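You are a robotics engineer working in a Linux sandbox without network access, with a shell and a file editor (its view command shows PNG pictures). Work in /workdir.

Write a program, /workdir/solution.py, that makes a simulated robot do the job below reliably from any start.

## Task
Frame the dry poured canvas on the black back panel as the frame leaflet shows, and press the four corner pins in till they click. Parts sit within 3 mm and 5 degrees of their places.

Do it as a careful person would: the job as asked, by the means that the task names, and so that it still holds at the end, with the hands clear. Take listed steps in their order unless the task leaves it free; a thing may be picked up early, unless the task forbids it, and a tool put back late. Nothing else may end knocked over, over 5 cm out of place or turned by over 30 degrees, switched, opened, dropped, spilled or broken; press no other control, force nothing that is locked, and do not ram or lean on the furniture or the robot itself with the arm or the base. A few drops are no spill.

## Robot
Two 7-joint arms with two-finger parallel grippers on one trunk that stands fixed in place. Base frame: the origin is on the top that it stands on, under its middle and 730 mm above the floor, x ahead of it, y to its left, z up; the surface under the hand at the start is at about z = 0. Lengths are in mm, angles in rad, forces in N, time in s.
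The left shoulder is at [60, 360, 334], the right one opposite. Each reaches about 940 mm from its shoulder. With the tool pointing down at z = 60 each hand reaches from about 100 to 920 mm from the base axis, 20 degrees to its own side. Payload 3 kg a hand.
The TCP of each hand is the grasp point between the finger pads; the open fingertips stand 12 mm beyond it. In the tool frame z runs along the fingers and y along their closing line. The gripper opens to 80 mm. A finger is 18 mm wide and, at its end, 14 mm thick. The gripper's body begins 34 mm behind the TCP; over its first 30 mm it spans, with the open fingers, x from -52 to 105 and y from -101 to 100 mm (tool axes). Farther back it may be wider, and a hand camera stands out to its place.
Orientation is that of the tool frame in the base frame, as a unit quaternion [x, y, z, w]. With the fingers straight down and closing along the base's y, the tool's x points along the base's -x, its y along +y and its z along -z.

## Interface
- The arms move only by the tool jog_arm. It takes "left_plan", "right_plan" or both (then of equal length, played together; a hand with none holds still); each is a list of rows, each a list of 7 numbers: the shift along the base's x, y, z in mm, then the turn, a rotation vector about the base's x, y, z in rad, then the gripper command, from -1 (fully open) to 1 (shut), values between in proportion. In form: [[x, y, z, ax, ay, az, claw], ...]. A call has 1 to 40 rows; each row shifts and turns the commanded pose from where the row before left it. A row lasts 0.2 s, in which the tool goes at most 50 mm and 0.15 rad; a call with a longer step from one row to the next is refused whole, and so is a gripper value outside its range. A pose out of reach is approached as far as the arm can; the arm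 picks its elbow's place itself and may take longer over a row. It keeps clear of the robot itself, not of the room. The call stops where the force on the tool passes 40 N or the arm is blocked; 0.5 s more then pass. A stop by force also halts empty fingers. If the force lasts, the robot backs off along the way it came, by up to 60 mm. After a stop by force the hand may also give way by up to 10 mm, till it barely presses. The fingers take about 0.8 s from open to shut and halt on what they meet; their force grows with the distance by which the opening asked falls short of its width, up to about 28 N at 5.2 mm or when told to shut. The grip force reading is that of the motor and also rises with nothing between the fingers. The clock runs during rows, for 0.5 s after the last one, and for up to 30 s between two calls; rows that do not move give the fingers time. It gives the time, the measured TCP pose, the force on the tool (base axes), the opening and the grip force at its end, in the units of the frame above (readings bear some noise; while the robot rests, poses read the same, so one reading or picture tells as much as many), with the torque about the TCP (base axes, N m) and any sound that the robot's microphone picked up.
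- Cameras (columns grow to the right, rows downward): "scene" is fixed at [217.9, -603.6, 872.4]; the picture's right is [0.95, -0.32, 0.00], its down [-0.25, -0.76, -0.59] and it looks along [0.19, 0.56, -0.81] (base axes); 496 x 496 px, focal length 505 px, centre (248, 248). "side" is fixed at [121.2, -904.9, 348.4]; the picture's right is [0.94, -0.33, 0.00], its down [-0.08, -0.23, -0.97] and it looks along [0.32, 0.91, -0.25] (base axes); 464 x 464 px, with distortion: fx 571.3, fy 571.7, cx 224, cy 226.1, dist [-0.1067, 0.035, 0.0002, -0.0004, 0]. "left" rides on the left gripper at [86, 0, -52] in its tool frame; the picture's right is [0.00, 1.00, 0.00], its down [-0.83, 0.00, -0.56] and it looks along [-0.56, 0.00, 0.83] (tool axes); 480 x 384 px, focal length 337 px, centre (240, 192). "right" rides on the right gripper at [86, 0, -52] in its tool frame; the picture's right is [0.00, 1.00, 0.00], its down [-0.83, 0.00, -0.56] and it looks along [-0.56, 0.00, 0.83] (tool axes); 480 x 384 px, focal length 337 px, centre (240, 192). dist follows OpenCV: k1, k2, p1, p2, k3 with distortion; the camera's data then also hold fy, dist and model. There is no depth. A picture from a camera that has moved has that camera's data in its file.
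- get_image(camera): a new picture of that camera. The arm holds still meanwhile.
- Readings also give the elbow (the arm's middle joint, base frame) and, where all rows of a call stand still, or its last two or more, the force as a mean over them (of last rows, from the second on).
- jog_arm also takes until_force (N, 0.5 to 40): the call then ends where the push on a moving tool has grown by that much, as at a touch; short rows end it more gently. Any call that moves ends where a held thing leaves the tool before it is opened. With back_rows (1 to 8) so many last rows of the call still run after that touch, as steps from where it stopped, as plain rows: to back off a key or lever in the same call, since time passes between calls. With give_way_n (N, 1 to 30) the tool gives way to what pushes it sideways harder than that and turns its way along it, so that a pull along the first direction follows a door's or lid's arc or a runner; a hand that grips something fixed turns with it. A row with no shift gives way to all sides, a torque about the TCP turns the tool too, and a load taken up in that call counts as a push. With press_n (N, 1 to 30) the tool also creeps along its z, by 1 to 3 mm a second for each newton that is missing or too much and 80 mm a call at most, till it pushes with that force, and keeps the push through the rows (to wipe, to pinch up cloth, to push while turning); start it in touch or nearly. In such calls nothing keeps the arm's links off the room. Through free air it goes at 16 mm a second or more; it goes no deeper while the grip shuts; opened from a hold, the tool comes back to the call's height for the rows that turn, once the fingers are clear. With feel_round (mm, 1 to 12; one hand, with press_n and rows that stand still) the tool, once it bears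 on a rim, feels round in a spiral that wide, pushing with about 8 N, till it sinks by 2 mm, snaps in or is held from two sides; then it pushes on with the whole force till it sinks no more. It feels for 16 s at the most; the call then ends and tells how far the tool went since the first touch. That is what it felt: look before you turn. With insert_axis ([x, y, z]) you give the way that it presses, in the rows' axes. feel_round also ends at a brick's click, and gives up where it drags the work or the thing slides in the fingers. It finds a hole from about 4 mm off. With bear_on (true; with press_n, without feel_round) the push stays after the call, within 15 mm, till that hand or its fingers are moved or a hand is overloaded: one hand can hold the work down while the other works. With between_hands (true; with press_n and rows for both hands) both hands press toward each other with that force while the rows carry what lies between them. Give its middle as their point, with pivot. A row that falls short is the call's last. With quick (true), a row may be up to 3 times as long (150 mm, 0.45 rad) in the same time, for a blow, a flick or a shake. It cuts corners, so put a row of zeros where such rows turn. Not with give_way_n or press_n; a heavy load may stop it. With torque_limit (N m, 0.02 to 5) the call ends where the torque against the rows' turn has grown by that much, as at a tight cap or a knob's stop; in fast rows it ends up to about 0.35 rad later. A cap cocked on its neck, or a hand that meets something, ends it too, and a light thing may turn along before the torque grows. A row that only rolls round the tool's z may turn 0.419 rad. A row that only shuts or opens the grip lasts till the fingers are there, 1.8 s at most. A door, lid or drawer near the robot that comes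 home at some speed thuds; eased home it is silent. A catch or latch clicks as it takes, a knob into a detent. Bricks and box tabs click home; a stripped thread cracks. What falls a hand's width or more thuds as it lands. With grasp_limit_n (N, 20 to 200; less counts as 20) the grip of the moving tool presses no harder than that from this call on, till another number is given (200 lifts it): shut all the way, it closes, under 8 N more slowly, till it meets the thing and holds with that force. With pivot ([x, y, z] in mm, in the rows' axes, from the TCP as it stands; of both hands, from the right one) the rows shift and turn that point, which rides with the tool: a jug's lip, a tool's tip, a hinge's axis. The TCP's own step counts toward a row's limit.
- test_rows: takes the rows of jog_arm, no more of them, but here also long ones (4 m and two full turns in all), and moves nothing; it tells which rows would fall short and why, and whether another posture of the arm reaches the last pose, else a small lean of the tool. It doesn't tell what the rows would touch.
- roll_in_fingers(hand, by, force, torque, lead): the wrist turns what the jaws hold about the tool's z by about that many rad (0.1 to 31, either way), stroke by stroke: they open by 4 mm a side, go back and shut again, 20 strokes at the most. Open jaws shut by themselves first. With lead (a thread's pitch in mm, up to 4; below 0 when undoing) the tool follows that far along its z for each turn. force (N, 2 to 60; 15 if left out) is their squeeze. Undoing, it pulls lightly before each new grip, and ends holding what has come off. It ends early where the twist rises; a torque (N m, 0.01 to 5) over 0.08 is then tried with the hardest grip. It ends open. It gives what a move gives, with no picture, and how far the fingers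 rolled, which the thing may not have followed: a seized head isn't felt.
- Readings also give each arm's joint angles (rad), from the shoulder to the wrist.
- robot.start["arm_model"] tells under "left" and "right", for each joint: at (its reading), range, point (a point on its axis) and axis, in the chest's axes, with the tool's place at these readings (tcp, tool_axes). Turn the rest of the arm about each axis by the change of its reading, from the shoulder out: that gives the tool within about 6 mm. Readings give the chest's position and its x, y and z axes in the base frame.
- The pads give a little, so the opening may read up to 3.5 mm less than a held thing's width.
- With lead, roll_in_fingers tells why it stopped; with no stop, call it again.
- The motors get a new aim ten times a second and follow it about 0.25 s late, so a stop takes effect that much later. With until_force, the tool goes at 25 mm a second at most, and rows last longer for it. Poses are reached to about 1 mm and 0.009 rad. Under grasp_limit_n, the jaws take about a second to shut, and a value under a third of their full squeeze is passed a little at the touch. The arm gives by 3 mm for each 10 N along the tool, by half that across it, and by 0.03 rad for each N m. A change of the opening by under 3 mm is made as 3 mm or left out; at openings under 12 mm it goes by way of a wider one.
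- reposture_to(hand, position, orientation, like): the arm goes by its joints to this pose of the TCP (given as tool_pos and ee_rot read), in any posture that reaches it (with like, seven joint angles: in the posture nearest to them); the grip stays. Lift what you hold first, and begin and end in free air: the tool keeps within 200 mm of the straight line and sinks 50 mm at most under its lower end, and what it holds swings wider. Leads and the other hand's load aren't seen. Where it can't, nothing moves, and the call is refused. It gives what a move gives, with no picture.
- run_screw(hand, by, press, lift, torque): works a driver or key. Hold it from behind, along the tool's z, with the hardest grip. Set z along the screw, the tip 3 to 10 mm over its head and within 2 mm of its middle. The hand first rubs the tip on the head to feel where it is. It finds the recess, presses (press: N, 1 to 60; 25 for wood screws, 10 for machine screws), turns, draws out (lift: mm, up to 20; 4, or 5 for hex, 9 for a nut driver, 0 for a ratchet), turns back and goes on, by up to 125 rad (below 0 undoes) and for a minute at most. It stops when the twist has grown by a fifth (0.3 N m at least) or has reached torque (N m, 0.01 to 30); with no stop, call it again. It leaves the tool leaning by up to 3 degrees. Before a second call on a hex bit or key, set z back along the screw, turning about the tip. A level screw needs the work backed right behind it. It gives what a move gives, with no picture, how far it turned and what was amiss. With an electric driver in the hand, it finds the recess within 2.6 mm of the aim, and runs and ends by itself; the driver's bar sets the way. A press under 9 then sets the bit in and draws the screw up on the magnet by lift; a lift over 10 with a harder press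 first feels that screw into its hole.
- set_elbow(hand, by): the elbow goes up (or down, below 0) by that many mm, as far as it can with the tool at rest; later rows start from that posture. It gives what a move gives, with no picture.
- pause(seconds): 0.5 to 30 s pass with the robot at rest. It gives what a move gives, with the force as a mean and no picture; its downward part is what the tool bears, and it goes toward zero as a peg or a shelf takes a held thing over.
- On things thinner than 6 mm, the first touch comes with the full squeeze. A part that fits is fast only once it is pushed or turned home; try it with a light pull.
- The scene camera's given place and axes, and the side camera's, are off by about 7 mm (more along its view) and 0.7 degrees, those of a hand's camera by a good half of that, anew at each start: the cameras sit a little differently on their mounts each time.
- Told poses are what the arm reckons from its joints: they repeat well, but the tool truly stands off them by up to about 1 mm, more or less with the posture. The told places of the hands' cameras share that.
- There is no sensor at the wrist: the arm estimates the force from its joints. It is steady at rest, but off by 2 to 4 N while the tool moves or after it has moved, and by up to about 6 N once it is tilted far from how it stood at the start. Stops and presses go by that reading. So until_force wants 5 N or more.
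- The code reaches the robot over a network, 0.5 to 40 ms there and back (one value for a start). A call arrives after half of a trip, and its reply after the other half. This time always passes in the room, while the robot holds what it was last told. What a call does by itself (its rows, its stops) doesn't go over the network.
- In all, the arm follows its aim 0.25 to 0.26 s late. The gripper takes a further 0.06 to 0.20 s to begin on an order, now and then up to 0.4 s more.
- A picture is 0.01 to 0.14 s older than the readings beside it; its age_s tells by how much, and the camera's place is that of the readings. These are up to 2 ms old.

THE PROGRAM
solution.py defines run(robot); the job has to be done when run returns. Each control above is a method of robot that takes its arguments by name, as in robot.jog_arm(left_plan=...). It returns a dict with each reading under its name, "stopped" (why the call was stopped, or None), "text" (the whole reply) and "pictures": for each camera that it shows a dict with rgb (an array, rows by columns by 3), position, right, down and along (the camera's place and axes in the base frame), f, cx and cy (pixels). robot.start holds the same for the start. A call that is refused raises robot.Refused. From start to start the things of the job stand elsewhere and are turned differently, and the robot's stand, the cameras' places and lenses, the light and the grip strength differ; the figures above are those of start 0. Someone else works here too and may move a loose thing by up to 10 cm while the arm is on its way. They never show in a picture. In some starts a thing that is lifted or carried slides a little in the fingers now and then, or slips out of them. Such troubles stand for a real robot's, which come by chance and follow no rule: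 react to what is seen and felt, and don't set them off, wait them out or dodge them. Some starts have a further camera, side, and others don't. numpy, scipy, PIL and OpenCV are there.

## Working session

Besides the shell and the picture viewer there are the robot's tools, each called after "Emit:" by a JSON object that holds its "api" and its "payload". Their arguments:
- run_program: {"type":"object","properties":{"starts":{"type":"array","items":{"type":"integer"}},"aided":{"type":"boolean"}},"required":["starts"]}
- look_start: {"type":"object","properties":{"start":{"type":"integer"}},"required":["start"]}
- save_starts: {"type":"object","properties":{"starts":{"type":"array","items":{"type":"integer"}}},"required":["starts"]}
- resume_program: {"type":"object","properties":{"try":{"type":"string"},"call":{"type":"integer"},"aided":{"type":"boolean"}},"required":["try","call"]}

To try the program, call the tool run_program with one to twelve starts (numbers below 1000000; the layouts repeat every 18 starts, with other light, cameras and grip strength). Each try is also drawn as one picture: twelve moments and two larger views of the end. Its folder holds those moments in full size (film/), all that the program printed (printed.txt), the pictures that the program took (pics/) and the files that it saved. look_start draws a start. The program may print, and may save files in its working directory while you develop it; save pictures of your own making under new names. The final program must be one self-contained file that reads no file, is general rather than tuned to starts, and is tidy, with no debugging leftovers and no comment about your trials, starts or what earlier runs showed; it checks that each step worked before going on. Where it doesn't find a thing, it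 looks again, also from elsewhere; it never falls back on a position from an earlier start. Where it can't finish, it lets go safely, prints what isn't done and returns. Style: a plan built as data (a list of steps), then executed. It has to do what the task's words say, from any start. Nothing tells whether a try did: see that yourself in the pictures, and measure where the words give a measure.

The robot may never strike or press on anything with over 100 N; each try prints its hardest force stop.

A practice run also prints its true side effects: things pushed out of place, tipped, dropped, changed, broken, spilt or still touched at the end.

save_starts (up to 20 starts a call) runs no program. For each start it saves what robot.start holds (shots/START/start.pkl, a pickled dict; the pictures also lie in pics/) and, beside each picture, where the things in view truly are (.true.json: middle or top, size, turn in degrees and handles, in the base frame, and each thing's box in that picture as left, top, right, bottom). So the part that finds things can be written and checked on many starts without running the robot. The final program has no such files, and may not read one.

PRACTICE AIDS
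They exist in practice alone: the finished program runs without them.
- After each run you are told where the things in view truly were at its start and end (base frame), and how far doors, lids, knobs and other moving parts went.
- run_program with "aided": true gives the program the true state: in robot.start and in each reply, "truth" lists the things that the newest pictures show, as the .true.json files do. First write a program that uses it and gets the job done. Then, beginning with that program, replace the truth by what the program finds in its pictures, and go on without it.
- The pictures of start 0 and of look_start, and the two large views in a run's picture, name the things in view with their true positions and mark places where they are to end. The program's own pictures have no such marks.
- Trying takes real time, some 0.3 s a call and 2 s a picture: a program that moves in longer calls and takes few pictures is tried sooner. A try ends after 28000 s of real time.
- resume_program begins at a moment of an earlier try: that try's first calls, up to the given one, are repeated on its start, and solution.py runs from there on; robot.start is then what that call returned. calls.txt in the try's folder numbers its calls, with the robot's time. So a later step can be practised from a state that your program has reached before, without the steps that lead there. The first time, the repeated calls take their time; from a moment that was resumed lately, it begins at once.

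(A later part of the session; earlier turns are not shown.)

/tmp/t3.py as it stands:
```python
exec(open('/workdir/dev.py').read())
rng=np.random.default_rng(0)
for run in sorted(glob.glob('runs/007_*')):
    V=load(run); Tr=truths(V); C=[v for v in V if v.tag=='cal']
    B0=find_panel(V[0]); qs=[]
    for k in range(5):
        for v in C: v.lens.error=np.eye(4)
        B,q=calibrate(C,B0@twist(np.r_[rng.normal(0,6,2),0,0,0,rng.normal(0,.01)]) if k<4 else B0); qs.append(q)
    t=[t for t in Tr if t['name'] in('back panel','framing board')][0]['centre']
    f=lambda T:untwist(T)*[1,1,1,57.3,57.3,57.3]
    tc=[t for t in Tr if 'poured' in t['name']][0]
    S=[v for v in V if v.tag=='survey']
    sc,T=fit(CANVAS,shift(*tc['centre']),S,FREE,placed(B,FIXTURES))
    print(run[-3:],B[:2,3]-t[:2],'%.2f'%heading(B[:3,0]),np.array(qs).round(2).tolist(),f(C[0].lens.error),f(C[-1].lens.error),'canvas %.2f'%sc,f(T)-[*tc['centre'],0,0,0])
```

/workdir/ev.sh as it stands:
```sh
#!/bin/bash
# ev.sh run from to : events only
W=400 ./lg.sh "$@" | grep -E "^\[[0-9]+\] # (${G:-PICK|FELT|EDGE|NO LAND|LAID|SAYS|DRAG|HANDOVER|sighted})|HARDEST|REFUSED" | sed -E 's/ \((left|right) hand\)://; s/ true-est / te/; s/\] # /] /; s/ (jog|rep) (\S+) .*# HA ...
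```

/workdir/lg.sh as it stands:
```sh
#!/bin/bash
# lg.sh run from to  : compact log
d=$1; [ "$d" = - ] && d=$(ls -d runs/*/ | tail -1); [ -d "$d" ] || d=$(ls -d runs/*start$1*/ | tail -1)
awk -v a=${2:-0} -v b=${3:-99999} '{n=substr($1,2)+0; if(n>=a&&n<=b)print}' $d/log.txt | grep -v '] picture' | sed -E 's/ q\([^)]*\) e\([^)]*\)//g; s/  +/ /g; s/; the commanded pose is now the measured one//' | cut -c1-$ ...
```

Emit:
{"api": "resume_program", "payload": {"try": "045_start419", "call": 908, "aided": true}}

```text
start 419: the program ran to its end; ended at 1722 s after 280 calls; force stops 0; side effects: none; picture: runs/047_start419/film.png
truly, at the start (base frame, mm): canvas spacer middle [293.0, -332.0, 25.0], turned -90.0 degrees; canvas spacer middle [271.0, -185.0, 25.0], turned 179.0 degrees; dry poured canvas middle [413.0, -332.0, 51.0], turned -90.0 degrees; lower frame rail middle [238.0, 136.0, 29.0], turned 169.0 degrees; upper frame rail middle [258.0, 74.0, 29.0], turned 179.0 degrees; lower frame rail middle [392.0, 226.0, 29.0], turned -3.0 degrees; upper frame rail middle [303.0, 287.0, 29.0], turned -6.0 degrees; corner pin middle [209.0, 20.0, 15.0], turned 154.0 degrees; corner pin middle [232.0, -215.0, 17.0], turned 85.0 degrees; corner pin middle [185.0, -353.0, 5.0], turned 163.0 degrees; corner pin middle [478.0, -17.0, 21.0], turned 41.0 degrees; frame leaflet middle [630.0, -40.0, 133.0], turned -88.0 degrees; folded purple paint shirt middle [339.0, -557.0, 31.0], turned -89.0 degrees; folded teal paint shirt middle [338.0, -565.0, 10.0], turned -91.0 degrees
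truly, at the end (base frame, mm): canvas spacer middle [315.0, -52.0, 34.0], turned -90.0 degrees; canvas spacer middle [393.0, -51.0, 34.0], turned -90.0 degrees; dry poured canvas middle [355.0, -52.0, 46.0], turned -90.0 degrees; lower frame rail middle [444.0, -52.0, 38.0], turned 90.0 degrees; upper frame rail middle [354.0, -142.0, 38.0], turned 0.0 degrees; lower frame rail middle [264.0, -52.0, 38.0], turned -90.0 degrees; upper frame rail middle [354.0, 39.0, 38.0], turned 180.0 degrees; corner pin middle [514.0, 30.0, 6.0], turned -156.0 degrees; corner pin middle [444.0, -141.0, 39.0], turned 50.0 degrees; corner pin middle [190.0, -223.0, 6.0], turned -29.0 degrees; corner pin middle [470.0, 126.0, 18.0], turned 139.0 degrees; frame leaflet middle [630.0, -40.0, 133.0], turned -88.0 degrees; back panel middle [354.0, -51.0, 21.0], turned -90.0 degrees; framing board middle [353.0, -52.0, 28.0], turned -90.0 degrees
dev: too many troubles
```

```bash
cd /workdir; ls; ls runs | tail -20; G='SAYS|PICK|LAID|sighted|BOARD|DRAG|FELT|STATE' W=220 ./ev.sh runs/047_start419 | head -100
```

```text
dev.py
dry.py
ev.sh
exp
explore_head.py
lg.sh
lq.sh
mk.sh
montage.py
old
pics
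py
runs
shots
show.py
solution.py
src
start0
v
worlds
043_start397
043_start398
043_start404
043_start406
043_start409
043_start413
044_start414
044_start417
044_start418
044_start420
044_start421
044_start425
045_start419
045_start423
045_start426
045_start428
045_start429
045_start430
046_start429
047_start419
[0] STATE pin cpu 8 real 0
[8] sighted pin 0.82 [161.8 82. 6.4] up 0.13
[19] DRAG sweep [162. 82. 6.6]
[19] DRAG swept False
[19] DRAG no shove
[19] DRAG pin [162. 82. 6.6] [array([-4., 20.])]
[19] SAYS Trying again: there is no way to take the pin.
[33] BOARD 0.69 [ 1.4 -0.2 -0.3] apart 2.0 te[-0. 1.]
[33] STATE pin cpu 33 real 41
[42] DRAG sweep [161.5 81.8 6.1]
[42] DRAG swept False
[42] DRAG no shove
[42] DRAG pin [161.5 81.8 6.1] [array([-4., 20.])]
[42] SAYS Trying again: there is no way to take the pin.
[56] BOARD 0.69 [ 1.4 -0.2 -0.3] apart 2.0 te[0. 1.]
[56] STATE pin cpu 55 real 76
[65] DRAG sweep [161.3 81.7 5.6]
[65] DRAG swept False
[65] DRAG no shove
[65] DRAG pin [161.3 81.7 5.6] [array([-4., 20.])]
[65] SAYS Trying again: there is no way to take the pin.
[79] BOARD 0.68 [ 1.4 -0. -0.3] apart 2.0 te[-0. 0.9]
[79] STATE pin cpu 75 real 111
[88] DRAG sweep [161.7 81.5 6.3]
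[88] DRAG swept False
[88] DRAG no shove
[88] DRAG pin [161.7 81.5 6.3] [array([-3., 20.])]
[88] SAYS Trying again: there is no way to take the pin.
[102] BOARD 0.70 [ 1.4 -0.1 -0.3] apart 2.1 te[-0. 1.]
[102] STATE pin cpu 92 real 141
[111] DRAG sweep [161.9 81.7 5.9]
[111] DRAG swept False
[111] DRAG no shove
[111] DRAG pin [161.9 81.7 5.9] [array([-4., 20.])]
[111] SAYS Trying again: there is no way to take the pin.
[125] BOARD 0.69 [ 1.6 -0.1 -0.3] apart 2.1 te[-0.2 1. ]
[125] STATE pin cpu 108 real 171
[134] DRAG sweep [161.6 81.7 6.2]
[134] DRAG swept False
[134] DRAG no shove
[134] DRAG pin [161.6 81.7 6.2] [array([-4., 20.])]
[134] SAYS Trying again: there is no way to take the pin.
[148] BOARD 0.68 [ 1.5 0. -0.3] apart 2.0 te[-0.1 0.9]
[148] STATE pin cpu 125 real 201
[157] DRAG sweep [161.8 81.5 6.2]
[157] DRAG swept False
[157] DRAG no shove
[157] DRAG pin [161.8 81.5 6.2] [array([-4., 20.])]
[157] SAYS Trying again: there is no way to take the pin.
[171] BOARD 0.67 [ 1.4 -0. -0.3] apart 2.0 te[0. 0.9]
[171] STATE pin cpu 142 real 231
[180] DRAG sweep [161.2 81.7 5.3]
[180] DRAG swept False
[180] DRAG no shove
[180] DRAG pin [161.2 81.7 5.3] [array([-4., 20.])]
[180] SAYS Trying again: there is no way to take the pin.
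[195] BOARD 0.69 [ 1.5 -0.1 -0.3] apart 2.0 te[-0.1 0.9]
[195] STATE pin cpu 161 real 262
[205] DRAG sweep [161.5 81.7 5.6]
[205] DRAG swept False
[205] DRAG no shove
[205] DRAG pin [161.5 81.7 5.6] [array([-4., 20.])]
[205] SAYS Trying again: there is no way to take the pin.
[222] BOARD 0.68 [ 1.5 -0. -0.3] apart 2.0 te[-0.1 0.9]
[222] STATE pin cpu 180 real 294
[231] DRAG sweep [161.4 81.3 4.8]
[231] DRAG swept False
[231] DRAG no shove
[231] DRAG pin [161.4 81.3 4.8] [array([-3., 20.])]
[231] SAYS Trying again: there is no way to take the pin.
[249] BOARD 0.69 [ 1.5 -0.2 -0.3] apart 2.1 te[-0.1 1. ]
[249] STATE pin cpu 198 real 324
[258] DRAG sweep [161.7 81.7 6.3]
[258] DRAG swept False
[258] DRAG no shove
[258] DRAG pin [161.7 81.7 6.3] [array([-4., 20.])]
[258] SAYS Trying again: there is no way to take the pin.
[272] BOARD 0.69 [ 1.5 0.1 -0.3] apart 2.1 te[-0.1 0.8]
[272] STATE pin cpu 213 real 351
[280] DRAG sweep [161.9 81.6 6.7]
[280] DRAG swept False
[280] DRAG no shove
[280] DRAG pin [161.9 81.6 6.7] [array([-4., 20.])]
[280] SAYS Trying again: there is no way to take the pin.
```

```bash
cd /workdir; cat mk.sh; cat exp/t3.py; wc -l src/*.py; cat ev.sh
```

```text
#!/bin/bash
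# mk.sh [exp file] [run dir, call]  -> solution.py ; with run dir and call, embeds the state kept there
cat src/[a-y]_*.py exp/rec.py > solution.py
if [ -n "$2" ]; then python3 - "$2" "$3" >> solution.py <<'P'
import pickle,sys,glob,base64,zlib,os
d=sys.argv[1]; d=d if os.path.isdir(d) else sorted(glob.glob(f'runs/{d}_*'))[-1]
s=pickle.load(open(d+'/states.pkl','rb'))[int(sys.argv[2])]
print('import base64,zlib\nRESUME=pickle.loads(zlib.decompress(base64.b64decode(%r)))'%base64.b64encode(zlib.compress(pickle.dumps(s))))
P
fi
[ -n "$LAST" ] && echo "LAST=$LAST" >> solution.py
cat "${1:-exp/t2.py}" >> solution.py
MAXD=4; PD=0.16; TROUBLES=18
import functools
def truth_of(part_shape,place):
    N={'spacer':'canvas spacer','lower rail':'lower frame rail','upper rail':'upper frame rail','pin':'corner pin','canvas':'dry poured canvas'}
    tr=[t for t in (REC.views[-1]['truth'] or []) if t['name']==N.get(part_shape.name)]
    if not tr: return ''
    t=min(tr,key=lambda t:math.dist(t['centre'],place)); return 'true-est %s tilt %s'%(np.array(t['centre'])-place,t.get('tilt'))
def deg(T): return untwist(T)*[1,1,1,57.3,57.3,57.3]
def wrap(name,after=None,before=None):
    f=globals()[name]
    def g(*a,**k):
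        if before: before(*a,**k)
        r=f(*a,**k)
        if after: after(r,sys._getframe(1).f_code.co_name,*a,**k)
        return r
    globals()[name]=g
def _fit(r,who,shape,T,*a,**k):
    if who in('last_look','lay_canvas','watch','looks_seated'): note(who,shape.name,'%.2f'%r[0],deg(inverse(T)@r[1]),truth_of(shape,r[1][:3,3]))
wrap('fit',_fit)
_lal=look_at_load; LOADS=[]
def look_at_load(shop,arm):
    global fit
    f=fit; got=[]; before=arm.T@arm.hold
    def g(*a,**k): got.append(f(*a,**k)); return got[-1]
    fit=g
    try: _lal(shop,arm)
    finally: fit=f
    LOADS.append((REC.n,arm.load.shape.name,before,arm.load.T))
    note('look_at_load',arm.load.shape.name,'%.2f'%got[0][0]+('/%.2f'%max(x[0] for x in got) if len(got)>1 else ''),deg(inverse(before)@arm.load.T),truth_of(arm.load.shape,arm.load.place))
def _low(r,who,*a): note('LOWERED',r,'drop %.1f'%a[-1])
wrap('lower_bar',_low); wrap('lower_pin',_low)
wrap('edge_in',lambda r,who,arm,t:note('EDGE',r if r is None else (r-t)[:3,3]))
_feel=feel_in
def feel_in(arm,goal,offsets,*a):
    seen=[]
    def gen():
        for o in offsets:
            yield o
            seen.append(round(float((arm.T-goal)[2,3]),1))
    r=_feel(arm,goal,gen(),*a); note('FELT',arm.load.shape.name,r,seen,'end',(arm.T-goal)[:3,3],'depth %.1f'%a[1]); return r
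def _settled(r,who,g,*a):
    if who=='inspect': note('inspect',g[0][0].name,'%.2f'%r[0],deg(inverse(g[0][1])@r[1].T),truth_of(g[0][0],r[1].place),'at',apply(inverse(SHOP.bench),r[1].place),'misfit %.1f'%misfit(SHOP,r[1]))
wrap('settled',_settled)
def _sighted(r,who,*a):
    for s,p in r: note('sighted',p.shape.name,'%.2f'%s,apply(inverse(SHOP.bench),p.place),'up %.2f'%p.T[2,2])
wrap('sighted',_sighted)
def desc(p):
    G=p.square; skew=math.degrees(np.linalg.norm(step_between(G,p.grip)[3:]))
    if p.part.shape is PIN: d='l%d%s'%(round(math.degrees(math.asin(-G[2,2]))),'' if G[2,0]<1e-6 else 'f')+('E' if abs(G[2,1])>.5 else 's' if apply(G,(0,0,8))[2]<12 else '')
    else: d='o%d/p%d'%(apply(G,(0,0,12))[0],round(math.degrees(math.asin(G[0,2]))))
    return '%s %s %s%.1f(%s k%d d%.1f)'%(p.part.shape.name,apply(inverse(SHOP.bench),p.part.place),p.arm.name[0].upper(),p.cost,d,round(skew),p.detour)
wrap('take',before=lambda shop,pick:note('PICK',desc(pick)))
wrap('best_landing',lambda r,who,*a:r or note('NO LANDING'))
wrap('ways_out',lambda r,who,shop,part,rel:note('DRAG',part.shape.name,apply(inverse(SHOP.bench),part.place),[w[:2].round() for w in r[:3]]))
wrap('sweep',lambda r,who,shop,pin:note('DRAG swept',r),lambda shop,pin:note('DRAG sweep',apply(inverse(SHOP.bench),pin.place)))
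wrap('make_stroke',before=lambda shop,pick,P:note('DRAG stroke',pick.arm.name,'way',(P[2]-P[1])[:2,3].round(),'ends',apply(P[1],[(100,0,-17),(-100,0,-17)]).round().tolist()))
wrap('slide',before=lambda shop,part,way,arm,T:note('DRAG slide',sys._getframe(2).f_code.co_name,part.shape.name,apply(inverse(SHOP.bench),part.place),way[:2].round(),arm.name,apply(inverse(SHOP.bench)@T,(0,0,12)),'z',T[:3,2].round(1),'y',T[:3,1].round(1)))
wrap('shove',lambda r,*a:r or note('DRAG no shove'))
wrap('can_wait',lambda r,who,shop,pin:note('WAIT',r and desc(r)))
wrap('hand_over',lambda r,*a:note('HANDOVER',r))
wrap('let_go',lambda r,who,*a:who=='set_down' and note('LAID',apply(inverse(SHOP.bench),r.place)))
def _bf(r,who,*a,**k):
    if who=='follow_board':
        tr=[t for v in REC.views[-4:] for t in (v['truth'] or []) if t['name']=='back panel']
        note('BOARD %.2f'%r[0],deg(inverse(SHOP.bench)@r[1])[[0,1,5]],'apart %.1f'%apart(SLAB,r[1],SHOP.bench),'true-est',tr and np.array(tr[-1]['centre'][:2])-r[1][:2,3])
wrap('best_fit',_bf)
_pass=Arm.pass_to; DROPS=[]
def pass_to(arm,goal,angles):
    rng=np.random.default_rng([REC.n,int(abs(REC.start['left_tool_pos'][0])*10)])
    if arm.load and not SHOP.other(arm).load and len(DROPS)<globals().get('MAXD',0) and rng.random()<globals().get('PD',0.14):
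        q0=arm.reading('joint angles'); q=q0+rng.uniform(.1,.9)*(angles-q0)
        _pass(arm,arm.chain.forward(q[None])[0][0],q); DROPS.append(REC.n)
        note('DRAG devdrop',arm.load.shape.name,apply(inverse(SHOP.bench),(arm.T@arm.hold)[:3,3]))
        arm.set_gap(arm.opening+14); arm.set_gap(0)
        raise Trouble('dev drop')
    _pass(arm,goal,angles)
Arm.pass_to=pass_to
STATES={}
def keep(shop,*a):
    STATES[REC.n]=dict(bench=shop.bench,backdrop=shop.backdrop,parts=[(p.shape.name,p.T,p.seated) for p in shop.parts],lost=list(shop.lost),odds={k.name:v.astype(np.float16) for k,v in shop.odds.items()},lens=[(a.lens.error,a.lens.board_tints) for a in shop.arms],gaps=[a.gap for a in shop.arms],model=shop.readings['arm_model'],step=STEP)
    pickle.dump(STATES,open('states.pkl','wb')); note('STATE',*[x.name for x in a],'cpu %.0f real %.0f'%(time.process_time(),time.time()-REC.t0))
wrap('advance',before=keep); wrap('free_pins',before=keep)
_print=print
_give_up=give_up
def give_up(shop):
    if not isinstance(sys.exc_info()[1],(Trouble,Stuck)): _print(traceback.format_exc()[-900:])
    _give_up(shop)
def print(*a,**k):
    if 'file' in k: return _print(*a,**k)
    note('SAYS',*a); REC.troubles+=1
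    if REC.troubles>globals().get('TROUBLES',11): raise DevStop('dev: too many troubles')
    if not a[0].startswith('Trying'): _print(*a)
_Shop=Shop
RESUME=globals().get('RESUME')
def Shop(robot):
    global SHOP
    if RESUME:
        s=RESUME; robot.start=dict(robot.start,arm_model=s['model']); robot.start.setdefault('chest position',[0,0,333.9])
    SHOP=shop=_Shop(robot)
    if RESUME:
        S={x.name:x for x in SEATS}; shop.bench=s['bench']; shop.furnish(s['backdrop'][:2] if 'backdrop' in s else s['scenery'][len(FIXTURES+PEG_BOXES):][:2])
        for k,T,seated in s['parts']: shop.parts.append(Part(S[k],T)); shop.parts[-1].seated=seated
        shop.lost=[p for p in s['lost'] if isinstance(p,np.ndarray)]; shop.odds.update({S[k]:v.astype(float) for k,v in s.get('odds',{}).items()})
        for a,l,g in zip(shop.arms,s['lens'],s['gaps']): a.lens.error,a.lens.board_tints=l; a.gap=g
    return shop
def _step(k,st):
    def act(shop,*a):
        global STEP; STEP=k
        if RESUME and k<RESUME['step'] or k>globals().get('LAST',99): return
        st.action(shop,*a)
    return st._replace(action=act)
PLAN=[_step(k,st._replace(action=globals()[st.action.__name__] if st.action.__name__=='free_pins' else st.action)) for k,st in enumerate(PLAN)]
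real_run=run
def run(robot):
    R=Rec(robot)
    try: real_run(R)
    except BaseException as e: _print(e if str(e).startswith('dev:') else traceback.format_exc()[-900:])
    note('END cpu %.0f real %.0f'%(time.process_time(),time.time()-REC.t0)); R.save(loads=LOADS)
   112 src/a_geometry.py
   357 src/b_vision.py
   140 src/c_model.py
   208 src/d_find.py
   247 src/e_arm.py
   159 src/f_room.py
   189 src/g_shop.py
   222 src/h_grips.py
   653 src/i_skills.py
   232 src/k_job.py
  2519 total
#!/bin/bash
# ev.sh run from to : events only
W=400 ./lg.sh "$@" | grep -E "^\[[0-9]+\] # (${G:-PICK|FELT|EDGE|NO LAND|LAID|SAYS|DRAG|HANDOVER|sighted})|HARDEST|REFUSED" | sed -E 's/ \((left|right) hand\)://; s/ true-est / te/; s/\] # /] /; s/ (jog|rep) (\S+) .*# HARDEST/ \2 HARDEST/' | cut -c1-${W:-150}
```

```bash
cd /workdir; cat src/a_geometry.py src/c_model.py src/f_room.py src/g_shop.py
```

```text
import collections
import contextlib
import itertools
import math

import cv2
import numpy as np
from scipy.linalg import block_diag
from scipy.spatial.transform import Rotation

# ---------------------------------------------------------------------------------------------
# Geometry. Poses are 4 x 4 matrices, lengths are in mm and named angles in degrees.
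# ---------------------------------------------------------------------------------------------

UP = np.array([0.0, 0.0, 1.0])


def unit(v):
    return v / np.maximum(np.linalg.norm(v, axis=-1, keepdims=True), 1e-9)


def ramp(x, low, high):
    """0 at low and 1 at high."""
    return np.clip((x - low) / (high - low), 0, 1)


def wrapped(degrees):
    return (degrees + 180) % 360 - 180


def pose(rotation=np.eye(3), place=(0, 0, 0)):
    T = np.eye(4)
    T[:3, :3], T[:3, 3] = rotation, place
    return T


def shift(x=0.0, y=0.0, z=0.0):
    return pose(place=(x, y, z))


def turn(axis, degrees):
    c, s = math.cos(math.radians(degrees)), math.sin(math.radians(degrees))
    i, j = {"x": (1, 2), "y": (2, 0), "z": (0, 1)}[axis]
    T = np.eye(4)
    T[i, i], T[i, j], T[j, i], T[j, j] = c, -s, s, c
    return T


def twist(v):
    """The pose of a shift v[:3] and a rotation vector v[3:]."""
    return pose(cv2.Rodrigues(np.array(v[3:], float))[0], v[:3])


def untwist(T):
    return np.r_[T[:3, 3], Rotation.from_matrix(T[:3, :3]).as_rotvec()]


def inverse(T):
    return pose(T[:3, :3].T, -T[:3, :3].T @ T[:3, 3])


def apply(T, points):
    return np.asarray(points, float) @ T[:3, :3].T + T[:3, 3]


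def step_between(A, B):
    """The shift and the rotation vector, in base axes, that lead from pose A to pose B."""
    return np.r_[B[:3, 3] - A[:3, 3], Rotation.from_matrix(B[:3, :3] @ A[:3, :3].T).as_rotvec()]


def stepped(A, step):
    return pose(twist(step)[:3, :3] @ A[:3, :3], A[:3, 3] + step[:3])


def heading(v):
    return math.degrees(math.atan2(v[1], v[0]))


def box(x, y, z, T=np.eye(4)):
    """A box, given by its ranges in the frame T, as (pose of its middle, half sizes)."""
    ranges = np.array([x, y, z], float)
    return T @ shift(*ranges.mean(1)), abs(ranges[:, 1] - ranges[:, 0]) / 2


def beam(start, end, half):
    """A box of square section round the line between two points."""
    along = unit(end - start)
    across = unit(np.cross(along, UP) + 1e-6)
    return (pose(np.c_[across, np.cross(along, across), along], (start + end) / 2),
            half + math.dist(start, end) / 2 * UP)


def placed(T, boxes):
    return [(T @ B, half) for B, half in boxes]


def inside(points, boxes, margin=0.0):
    return np.any([(abs(apply(inverse(B), points)) < half + margin).all(-1) for B, half in boxes], 0)


def hidden(eye, points, boxes, margin=0.0):
    """Which points lie behind or in one of the boxes, as seen from the eye."""
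    if not len(boxes) or not len(points):
        return np.zeros(len(points), bool)
    B = np.array([b for b, _ in boxes])
    half = np.array([h for _, h in boxes])[:, None] + margin
    start = (eye - B[:, None, :3, 3]) @ B[:, :3, :3]
    ray = (points - eye) @ B[:, :3, :3]
    ray[abs(ray) < 1e-9] = 1e-9
    a, b = (-half - start) / ray, (half - start) / ray
    enter, leave = np.minimum(a, b).max(2), np.maximum(a, b).min(2)
    return ((enter < leave) & (enter < 1) & (leave > 0)).any(0)


# ---------------------------------------------------------------------------------------------
# The kit, the bench and the gripper. A part's frame lies in its middle. The bench's frame lies
# on the table under the middle of the back panel, with the pin holder towards -y.
# ---------------------------------------------------------------------------------------------

BOARD_TOP, PANEL_TOP = 12.0, 21.0
PEG_HEIGHT = 9.0
BOTH = (-1, 1)


def make_spacer():
    spacer = Shape("spacer", [box((-74, 74), (-10, 10), (-12.5, 3.5)),
                              box((-49, 49), (-10, 10), (3.5, 12.5))], white)
    half = [(74, -12.5), (74, 3.5), (49, 3.5), (49, 9.5), (46, 12.5)]
    return spacer.add_prism(half + [(-x, z) for x, z in half[::-1]], 9.7)


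def make_rail(name, side):
    """A rail whose tongues are its lower half (side -1) or its upper half (side 1)."""
    rail = Shape(name, [box((-100, 100), (-10, 10), (0, 17 * side)),
                        box((-79.5, 79.5), (-10, 10), (0, -17 * side))], brown)
    half = [(79.5, -17 * side), (79.5, 0), (100, 0), (100, 17 * side)][::side]
    rail.rings = [(np.array([90.0 * s, 0, max(0, 17 * side)]), 3.6, 1) for s in BOTH]
    return rail.add_prism(half + [(-x, z) for x, z in half[::-1]], 10)


TIP, HEAD = -24.5 * UP, 20 * UP


def make_pin():
    pin = Shape("pin", [box((-7.5, 7.5), (-7.5, 7.5), (15.5, 24.5)), box((-3, 3), (-3, 3), (-24.5, 15.5))],
                brass, long_axis=2, rounding=2.3)
    pin.lathes = [(np.zeros(3), [(0, -24.5), (1.5, -24.5), (3, -21.5), (3, 15.5), (7.4, 15.5), (7.4, 23.3),
                                 (6.2, 24.5), (0, 24.5)])]
    pin.core = np.array([(0, 0, z) for z in range(-20, 15, 3)]
                        + [(x, y, 20) for x, y in lattice((3.5, 3.5), 3.5)], float)
    pin.skin = np.concatenate([r * circle(12)[0] + z * UP for r, z in
                               [(7.5, 24), (7.5, 15.5), (1.5, -24.5), *((3, z) for z in range(-21, 15, 4))]])
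    return pin


def make_canvas():
    """The canvas, whose rounded edges make it look a little smaller than it is."""
    canvas = Shape("canvas", [box((-75, 75), (-75, 75), (-8.5, 8.5))], painted, rounding=3.2)
    return canvas.add_blocks([box((-74.7, 74.7), (-74.7, 74.7), (-8, 5.7))])


PEGS = [(a * x, b * y) for x, y in ((40, 30), (90, 40), (40, 90)) for a in BOTH for b in BOTH]
CORNERS = [(90 * a, 90 * b) for a in BOTH for b in BOTH]


def make_slab():
    slab = [box((-100, 100), (-100, 100), (BOARD_TOP, PANEL_TOP))]
    return Shape("back panel", slab).add_blocks(slab)


def make_panel():
    panel = make_slab()
    peg = [(0, 0), (3.8, 0), (3.8, 6), (2.7, 9), (0, 9)]
    panel.lathes = [(np.array([x, y, PANEL_TOP]), peg) for x, y in PEGS]
    panel.rings = [(np.array([x, y, PANEL_TOP]), 3.5, 1) for x, y in CORNERS]
    return panel


LEAN = turn("y", -60)


def make_leaflet():
    """The leaning sheet with its three darkest drawings, in a frame at the middle of its foot."""
    leaflet = Shape("leaflet", [box((6, 308), (-210, 210), (-6, -0.5), LEAN),
                                box((152, 200), (-210, 210), (0, 265))], black, long_axis=1)
    drawings = [[(28, -196.5), (117.5, -196.5), (117.5, -106.5), (28, -106.5)],
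                [(189.5, 195), (225, 161.5), (204, 105), (168, 138)],
                [(76.5, -7), (110, -41), (91, -96), (81, -96), (46, -62.5), (67, -7)]]
    drawings = [apply(LEAN, np.c_[corners, np.zeros(len(corners))]) for corners in drawings]
    for corners in drawings:
        for start, end in zip(corners, np.roll(corners, -1, 0)):
            leaflet.add_edge(start, end - start, LEAN[:3, 2], LEAN[:3, 2], 5)
    leaflet.core = np.concatenate([c + share * (c.mean(0) - c) for c in drawings for share in (0.15, 0.6)])
    return leaflet


SPACER, PIN, CANVAS, LEAFLET = make_spacer(), make_pin(), make_canvas(), make_leaflet()
SLAB, PANEL = make_slab(), make_panel()
RAILS = LOWER_RAIL, UPPER_RAIL = make_rail("lower rail", -1), make_rail("upper rail", 1)

HOLDER = box((-87.5, 87.5), (-168, -147.6), (BOARD_TOP, 55))
BOARD = Shape("board", [box((-145, 145), (-380, 380), (0, BOARD_TOP)), HOLDER])
BOARD.add_blocks(BOARD.boxes, 8)
STOPS = [box((-40, 40), (100.2, 110.4), (BOARD_TOP, 19), turn("z", a)) for a in (0, 90, 180, 270)]
RESTS = [box((-14, 134), (y - 5, y + 5), (BOARD_TOP, 42)) for y in (-245, -314)]
FIXTURES = BOARD.boxes + PANEL.boxes + STOPS + RESTS
PEG_BOXES = [box((x - 4, x + 4), (y - 4, y + 4), (PANEL_TOP, 30)) for x, y in PEGS]
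SOCKETS = [shift(x, -158, 39.5) for x in (-75, -25, 25, 75)] + [shift(x, y, 48) for x, y in CORNERS]
LAUNDRY = [box((-129, 101), (-610, -420), (0, 43)), box((-132, 182), (398, 642), (0, 51)),
           box((-95, 145), (430, 625), (0, 70)), box((-95, 145), (490, 625), (0, 120))]
WALLS = [box((-500, 600), (645, 900), (0, 2000)), box((392, 700), (-1000, 900), (0, 2000))]
BEYOND_BOARD = [box((0, 308), (-500, 500), (-6, 0), shift(150) @ LEAN),
                box((300, 450), (-500, 500), (0, 265))]

# The robot's own stand: the mast in the base frame, and an arm's column from under its shoulder.
MAST = [box((-22, 22), (-22, 22), (0, 900)), box((-110, 76), (-32, 28), (0, 110)),
        box((-50, 50), (-50, 50), (0, 45))]
COLUMN = [box((-63, 63), (-26, 26), (0, 400), turn("z", a)) for a in range(0, 180, 45)]
COLUMN += [box((-150, 0), (-95, 95), (0, 20)), box((-150, 0), (-68, 68), (0, 130))]
# Round a column's foot, a ball of this radius and height has to stay free.
BALL_RADIUS, BALL_HEIGHT = 100.0, 80.0

# Where the leaflet puts each kind of part, in the bench's frame.
SEATS = {
    SPACER: [shift(40 * s, 0, 33.5) @ turn("z", 90) for s in BOTH],
    CANVAS: [shift(0, 0, 45.5)],
    LOWER_RAIL: [turn("z", a) @ shift(0, -90, 38) for a in (90, 270)],
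    UPPER_RAIL: [turn("z", a) @ shift(0, -90, 38) for a in (0, 180)],
    PIN: [shift(x, y, 39.5) for x, y in CORNERS],
}

DOWN = turn("y", 180)
FINGERTIP, FULL_OPENING = 12.0, 80.0
CAMERA_PLACE, CAMERA_LEAN = np.array([86.0, 0, -52]), 34.2
HAND_BOXES = [box((-23, 23), (-104, 104), (-60, -31)), box((-34, 34), (-104, 104), (-110, -60)),
              box((-56, -31), (-20, 20), (-86, -42)),
              box((-17, 17), (-17, 17), (-15, 15), shift(89.7, 0, -65.8) @ turn("y", 52)),
              box((25, 85), (-10, 10), (-98, -68)), box((-47, 47), (-47, 47), (-275, -108)),
              box((0, 75), (0, 75), (-150, -105))]


def finger_boxes(inside, outside):
    """The room that the fingers pass through between two openings."""
    return [b for s in BOTH for b in (
        box((-9, 9), (s * inside / 2, s * (outside / 2 + 14)), (-6, FINGERTIP)),
        box((-10.5, 10.5), (s * (inside / 2 + 3), s * (outside / 2 + 20)), (-14, -6)),
        box((-10.5, 10.5), (s * (inside / 2 + 6), s * (outside / 2 + 26)), (-34, -14)))]


def finger_blinds(T, opening):
    """What the fingers hide from their hand's camera."""
    return [box((-12, 12), (s * (opening / 2 - 1), s * (opening / 2 + 28)), (-40, 14), T) for s in BOTH]


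# ---------------------------------------------------------------------------------------------
# Keeping clear of things.
# ---------------------------------------------------------------------------------------------

class Relief:
    """The height of whatever stands on the table, on a grid of 1 mm."""

    CORNER, CELLS = np.array([-100, -750]), np.array([850, 1550])

    def __init__(self, boxes, under=None):
        self.heights = under.heights.copy() if under else np.zeros(self.CELLS, np.float32)
        self.wider = {0: self.heights}
        for B, half in boxes:
            reach = abs(B[:2, :3]) @ half
            (x0, y0), (x1, y1) = self.cells(B[:2, 3] - reach), self.cells(B[:2, 3] + reach) + 1
            x, y = np.ogrid[x0:x1, y0:y1]
            x, y = x + (self.CORNER[0] - B[0, 3]), y + (self.CORNER[1] - B[1, 3])
            top, bottom = np.inf, -np.inf
            for (a, b, c), h in zip(B[:3, :3].T, half):
                c = math.copysign(max(abs(c), 1e-6), c)
                middle = -(a * x + b * y) / c
                top, bottom = np.minimum(top, middle + h / abs(c)), np.maximum(bottom, middle - h / abs(c))
            window = self.heights[x0:x1, y0:y1]
            window[:] = np.maximum(window, np.where(top >= bottom, top + B[2, 3], 0))

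    def cells(self, points):
        return np.clip(np.rint(points[..., :2] - self.CORNER), 0, self.CELLS - 1).astype(np.intp)

    def widened(self, margin):
        """The heights with everything made wider by the margin (below 0: narrower)."""
        if margin not in self.wider:
            step = min(margin, 4)
            disc = np.hypot(*np.ogrid[-abs(step):abs(step) + 1, -abs(step):abs(step) + 1]) <= abs(step) + 0.3
            spread = cv2.dilate if margin > 0 else cv2.erode
            self.wider[margin] = spread(self.widened(margin - step), disc.astype(np.uint8))
        return self.wider[margin]

    def under(self, points, margin=0):
        return self.widened(margin)[tuple(np.moveaxis(self.cells(points), -1, 0))]

    def headroom(self, clouds, *margins):
        """How far each cloud of points stays above everything, widened by each of the margins."""
        cells = self.cells(clouds)
        cells = cells[..., 0] * self.CELLS[1] + cells[..., 1]
        return [(clouds[..., 2] - self.widened(margin).ravel()[cells]).min(-1) for margin in margins]


def clouds_at(poses, points):
    return points @ poses[:, :3, :3].transpose(0, 2, 1) + poses[:, None, :3, 3]


HAND_SKIN = skin(HAND_BOXES, 14)
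OPEN_HAND_SKIN = np.concatenate([HAND_SKIN, skin(finger_boxes(0, FULL_OPENING), 12)])
SLIM_HAND_SKIN = np.concatenate([HAND_SKIN, skin(finger_boxes(0, 45), 12)])
UNDERSIDE = np.concatenate([[-UP], circle(8)[0], unit(circle(8)[0] - UP)])


def link_clouds(chain, angles):
    """Points under the wrist and the forearm in many postures."""
    _, points, axes = chain.forward(angles)
    wrist, forearm, across = points[:, 4], points[:, 3] - points[:, 4], axes[:, 5]
    centres = [wrist + 60 * s * across for s in (-1, 0, 1)] + [wrist + k * forearm for k in (0.5, 0.8, 1)]
    centres += [wrist + 0.25 * forearm + 45 * s * across for s in BOTH]
    return (np.stack(centres, 1)[:, :, None] + 58 * UNDERSIDE).reshape(len(angles), -1, 3)


def tightness(relief, clouds, least, comfortable):
    """What it costs to be so near to things, given two (sideways, downward) margins in mm."""
    near, far = relief.headroom(clouds, least[0], comfortable[0])
    return np.where(near < least[1], np.inf, ramp(near, comfortable[1], least[1]) + ramp(far, least[1], -2))


def off_columns(clouds, arm, sides=BOTH):
    """How far clouds of points stay out of the room that has to be free round an arm's own column
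    (side 1) and the other one (side -1), and over the table under it."""
    columns = [arm.chain.shoulder[:2] * (1, side) for side in sides]
    away = np.min([np.linalg.norm(clouds[..., :2] - column, axis=2) for column in columns], 0)
    return (away - np.where(clouds[..., 2] < 2 * BALL_HEIGHT + 5, BALL_RADIUS - 3, 75)).min(1)


def posture_cost(arm, poses, angles, relief):
    """What it costs the arm to hold these poses in these postures; infinite where its links touch."""
    slack = np.minimum(angles - arm.chain.low, arm.chain.high - angles)[:, [3, 5, 6]].min(1)
    links, hand = link_clouds(arm.chain, angles), clouds_at(poses, HAND_SKIN[::3])
    away = np.minimum(off_columns(hand, arm), off_columns(links, arm, [-1]))
    cost = ramp(slack, 0.15, 0) + 1.5 * ramp(away, 28, 0) + tightness(relief, links, (4, 4), (20, 20))
    cost += 2 * ramp(angles[:, 3], 1.2, 0.5) + ramp(-arm.side * poses[:, 1, 3], 0, 500)
    off_mast = np.linalg.norm(links[..., :2], axis=2).min(1)
    cost += ramp(abs(angles[:, 5]), 0.3, 0.05) + 3 * ramp(off_mast, 120, 50)
    mishaps = sum((abs(poses - T)[:, :3, :3].max((1, 2)) < 0.3) * (abs(poses - T)[:, :2, 3].max(1) < 30)
                  for T in arm.shunned)
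    return np.where(away > 0, cost + 1.5 * mishaps ** 2, np.inf)


def reach_cost(arm, poses, relief):
    """The cost of the upright postures for these poses. A folded arm must still be able to lift."""
    angles, reached = arm.chain.solve(poses)
    folded = np.flatnonzero(reached & (angles[:, 3] > 2.75))
    if len(folded):
        reached[folded] = arm.chain.solve(shift(z=50) @ poses[folded], angles[folded])[1]
    return np.where(reached, posture_cost(arm, poses, angles, relief), np.inf)


# A hand leaves a pose and comes to one by way of a rung: a pose so much farther out, farther to the
# arm's own side and higher up.
RUNGS = np.array([(0, 0, 0), (0, 0, 25), (0, 0, 50), (60, 0, 10), (50, 0, 50), (0, 0, 80), (40, 0, 80),
                  (110, 0, 80), (0, 0, 120), (60, 0, 120), (150, 0, 120), (0, 0, 170), (70, 0, 170),
                  (180, 0, 170), (0, 0, 230), (80, 0, 230), (200, 0, 230), (0, 0, 300), (100, 0, 300),
                  (0, 120, 120), (0, 250, 230)])


def room_along(arm, postures, relief, *margins):
    """How far a hand with its load, and how far the arm's links stay above everything, for each of
    the margins and postures."""
    tools = arm.chain.forward(postures)[0]
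    hand_skin = OPEN_HAND_SKIN if arm.gap > 45 else SLIM_HAND_SKIN
    hand = np.array(relief.headroom(clouds_at(tools, hand_skin), *margins))
    if arm.load:
        load = clouds_at(tools @ arm.hold, arm.load.shape.skin)
        hand = np.minimum(np.minimum(hand, relief.headroom(load, *margins)), off_columns(load, arm) - 5)
    return np.array([hand, relief.headroom(link_clouds(arm.chain, postures), *margins)])


def ladder(arm, T, angles, relief, refused):
    """The rungs that lead clear of a pose, as (cost, pose, posture)."""
    poses = np.array([shift(x, y * arm.side, z) @ T for x, y, z in RUNGS])
    postures, reached = arm.chain.solve(poses, angles)
    postures[0], reached[0] = angles, True
    costs = RUNGS.sum(1) / 100 + np.minimum(posture_cost(arm, poses, postures, relief), 5)
    costs += 2 * ramp(postures[:, 3], 2.6, 2.9) * ramp(postures[:, 1], -0.2, -0.7)
    costs += sum(6 * (np.linalg.norm(poses[:, :3, 3] - place, axis=1) < 35) for place in refused)
    for k in np.flatnonzero(reached):
        rooms = room_along(arm, postures_between(angles, postures[k]), relief, 2)[:, 0]
        if (rooms.min(1) > np.minimum(rooms[:, 0], 8) - 2).all():
            yield costs[k], poses[k], postures[k]


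def route(arm, goal, relief, refused):
    """The corners of the way to a goal as (pose, posture), not near the refused places if possible.
    An elbow that is too near to something already may move out of there."""
    first, last = arm.reading("joint angles"), arm.chain.posture(goal)
    pairs = itertools.product(ladder(arm, arm.aim, first, relief, refused),
                              ladder(arm, goal, last, relief, refused))
    least, corners = np.inf, None
    for start, end in sorted(pairs, key=lambda pair: pair[0][0] + pair[1][0]):
        if start[0] + end[0] >= least:
            break
        hand, links = room_along(arm, postures_between(start[2], end[2]), relief, 2, 12)
        links[:, np.logical_and.accumulate(links[0] <= 0)] = 1
        near, far = np.minimum(hand, links).min(1)
        cost = start[0] + end[0] + 6 * ramp(far, 18, 0) + 6 * ramp(near, 18, 0)
        if near > 0 and cost < least:
            least = cost
            corners = [rung[1:] for rung, T in ((start, arm.aim), (end, goal)) if (rung[1] != T).any()]
    if corners is None:
        raise Trouble(f"the {arm.name} arm has no clear way")
    return corners + [(goal, last)]


# ---------------------------------------------------------------------------------------------
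# The workshop: the arms, what is known of the bench, and looking about.
# ---------------------------------------------------------------------------------------------

class Shop:
    def __init__(self, robot):
        self.robot, self.readings = robot, dict(robot.start)
        self.arms = [Arm(robot, self.readings, name, side) for name, side in (("right", -1), ("left", 1))]
        self.right, self.left = self.arms
        self.bench, self.backdrop, self.scenery, self.parts, self.lost = None, [], [], [], []
        self.odds = {shape: 0.02 + 0.1 * inside(SPOTS, BOARD.boxes, 40) for shape in SEATS}
        self.room = Relief([box((0, 750), (-750, 800), (0, 120)), box((480, 750), (-750, 800), (0, 270))])
        self.ground = self.room

    def furnish(self, leaflet_boxes):
        """Builds the relief of the room round the board, and that of the ground with the board on it."""
        columns = [b for arm in self.arms for b in placed(shift(*arm.chain.shoulder[:2]), COLUMN)]
        self.backdrop = leaflet_boxes + columns + MAST + placed(self.bench, LAUNDRY)
        self.room = Relief(self.backdrop + placed(self.bench, WALLS))
        self.put_board(self.bench)

    def put_board(self, bench):
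        """Takes note of where the board is now, with all that lies on it."""
        for part in self.parts:
            local = inverse(self.bench) @ part.T
            if inside(local[:3, 3] * (1, 1, 0), BOARD.boxes, 1):
                part.T = bench @ local
        fixtures = placed(bench, FIXTURES + PEG_BOXES)
        self.bench, self.scenery, self.ground = bench, self.backdrop + fixtures, Relief(fixtures, self.room)

    def boxes(self, *but):
        """The boxes of the parts that no hand holds, but for some."""
        skipped = [*but, *(arm.load for arm in self.arms)]
        return [b for part in self.parts if part not in skipped for b in part.boxes]

    def loose(self, *shapes):
        return [part for part in self.parts if part.shape in shapes and not part.seated]

    def relief(self, *but):
        return Relief(self.boxes(*but), self.ground)

    def other(self, arm):
        return self.left if arm is self.right else self.right

    def room_for(self, arm):
        """The relief that an arm has to keep clear of, with the other one if that is at work."""
        return Relief([] if self.other(arm).parked else self.other(arm).boxes, self.relief())

    def go(self, arm, goal):
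        self.make_way(arm)
        self.travel(arm, goal)

    def make_way(self, arm):
        if not self.other(arm).load:
            self.park(self.other(arm))

    def travel(self, arm, goal):
        arm.goal, refused = goal, []
        if not arm.load and arm.gap < arm.opening - 2:
            arm.set_gap(arm.gap)
        for _ in range(4):
            for T, angles in route(arm, goal, self.room_for(arm), refused):
                try:
                    arm.pass_to(T, angles)
                except Blocked:
                    refused.append(T[:3, 3])
                    break
            else:
                return
        raise Trouble(f"the {arm.name} arm finds no way")

    def within_reach(self, arm, goal):
        """Whether a hand can be taken to a pose, the other one being out of the way."""
        self.make_way(arm)
        return arm.reaches(goal)

    def park(self, arm):
        if not arm.parked:
            self.travel(arm, arm.rest)

    def look(self, arm, T):
        self.go(arm, T)
        return arm.look()

    def nearer_arm(self, place):
        return min(self.arms, key=lambda arm: np.linalg.norm(place - arm.chain.shoulder))

    def arm_at_work(self):
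        return max(self.arms, key=lambda arm: math.dist(arm.aim[:3, 3], arm.rest[:3, 3]))

    def forget(self, part):
        """Gives a part up as lost. It is likely to be near, unless others were lost at that place."""
        doubts = sum(math.dist(part.place, place) < 30 for place in self.lost)
        away = np.linalg.norm(apply(self.bench, SPOTS)[:, :2] - part.place[:2], axis=1)
        self.odds[part.shape] += 0.3 ** doubts * np.exp(-(away / 130) ** 2)
        self.parts.remove(part)
        self.lost.append(part.place)

    def free_seats(self, shape):
        """The seats for a shape that no part has taken. A pin's seat goes by the rail that it is in."""
        seats = self.bench @ np.array(SEATS[shape])
        for rail in self.parts:
            if shape is PIN and rail.shape is UPPER_RAIL and rail.seated:
                for hole in apply(rail.T, [(-90, 0, 0), (90, 0, 0)]):
                    nearest = np.linalg.norm(seats[:, :3, 3] - hole, axis=1).argmin()
                    seats[nearest, :2, 3] += 0.7 * (hole - seats[nearest, :3, 3])[:2]
        taken = [part.place for part in self.parts if part.shape is shape and part.seated]
        return [S for S in seats if all(math.dist(S[:3, 3], place) > 20 for place in taken)]

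    def relief_before(self, shape, *but):
        """The relief as it will be when the parts that go in before this shape are in their seats."""
        earlier = list(itertools.takewhile(lambda other: other is not shape, SEATS))
        seated = [b for other in earlier for S in SEATS[other] for b in placed(self.bench @ S, other.boxes)]
        return Relief(seated, self.relief(*but, *self.loose(*earlier)))

    def missing(self, shapes):
        return sum(len(SEATS[shape]) for shape in shapes) - sum(part.shape in shapes for part in self.parts)

    def sight_parts(self, views):
        """Adds whatever the views show of the parts that are missing."""
        for lookalikes in LOOKALIKES:
            shapes = [shape for shape in lookalikes if self.missing([shape])]
            if shapes and views:
                found = sighted(shapes, self.missing(shapes), views, self.bench, self.backdrop,
                                self.relief(), self.parts)
                for score, part in found:
                    if score > SURE and self.missing([part.shape]):
                        self.parts.append(part)


SURE, LIKELY = 0.62, 0.45
LOOKALIKES = [[CANVAS], RAILS, [SPACER], [PIN]]
OVERVIEWS = [(330, 20), (330, -160), (330, 180), (440, 0)]
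PANEL_VIEWS = [(50, 20), (0, -5), (0, 34), (-100, 10)]


def glance(shop, arm, place, distance, yaw, pitch):
    """A picture of a place in the bench's frame, from as near to this side as the arm gets with ease."""
    changes = np.array(list(itertools.product((0, 30, 60), (0, -20, 20), (0, -12, 12))))
    poses = np.array([looking_at(apply(shop.bench @ shift(x), place), distance, yaw + a, pitch + b)
                      for x, a, b in changes])
    (costs,) = hand_costs([arm], poses, shop.ground, (abs(changes) / (30, 20, 12)).sum(1))
    return shop.look(arm, poses[costs.argmin()])


def panel_views(shop, arm):
    arm.gap = FULL_OPENING
    return [glance(shop, arm, PANEL_TOP * UP, 240, yaw * arm.side, pitch) for yaw, pitch in PANEL_VIEWS]


def follow_board(shop):
    """Measures whether the board, which lies loose on the table, has been nudged. Gives the views."""
    views, seated = panel_views(shop, shop.arm_at_work()), [part for part in shop.parts if part.seated]
    members = [(BOARD, shop.bench), (SLAB, shop.bench), *((part.shape, part.T) for part in seated)]
    whole = joined("board", [(shape, inverse(shop.bench) @ T) for shape, T in members])
    guesses = [(whole, shop.bench @ shift(x, y)) for x, y in lattice((28, 28), 14)]
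    score, bench, _ = best_fit(guesses, views, LEVEL, shop.backdrop + shop.boxes(*seated), (12, 8, 5, 3))
    if score > LIKELY and apart(SLAB, bench, shop.bench) > 2.5:
        shop.put_board(bench)
    return views


def survey(shop):
    """Finds the panel, the leaflet and the loose parts, and how the hands' cameras are mounted."""
    for arm in shop.arms:
        arm.lens = Lens()
    for x, y in OVERVIEWS:
        overview = shop.look(shop.right, looking_at((x, y, 0), 440, 0, CAMERA_LEAN))
        shop.bench = find_panel(overview)
        if shop.bench is not None:
            break
    else:
        raise Trouble("the back panel is not in sight")
    shop.furnish(placed(shop.bench, BEYOND_BOARD))
    of_panel, of_leaflet, of_board = [], [], [overview]
    for arm in shop.arms:
        of_panel += panel_views(shop, arm)
        of_leaflet.append(shop.look(arm, tool_pose(apply(shop.bench, (40, 70 * arm.side, 320)))))
        for y in (100, 230, 355):
            of_board.append(glance(shop, arm, (0, y * arm.side, 0), 345, -90 * arm.side, 34))
    bench, agreement = calibrate(of_panel, shop.bench)
    if agreement < 0.4:
        raise Trouble("the pictures of the back panel do not agree")
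    shop.bench = fit(BOARD, bench, of_board, (0, 0, 0, 0, 0, 1), placed(bench, PANEL.boxes))[1]
    leaflet = find_leaflet(of_leaflet, shop.bench)
    shop.furnish(placed(shop.bench, BEYOND_BOARD) if leaflet is None else placed(leaflet, LEAFLET.boxes))
    shop.sight_parts(of_board + of_leaflet)
```

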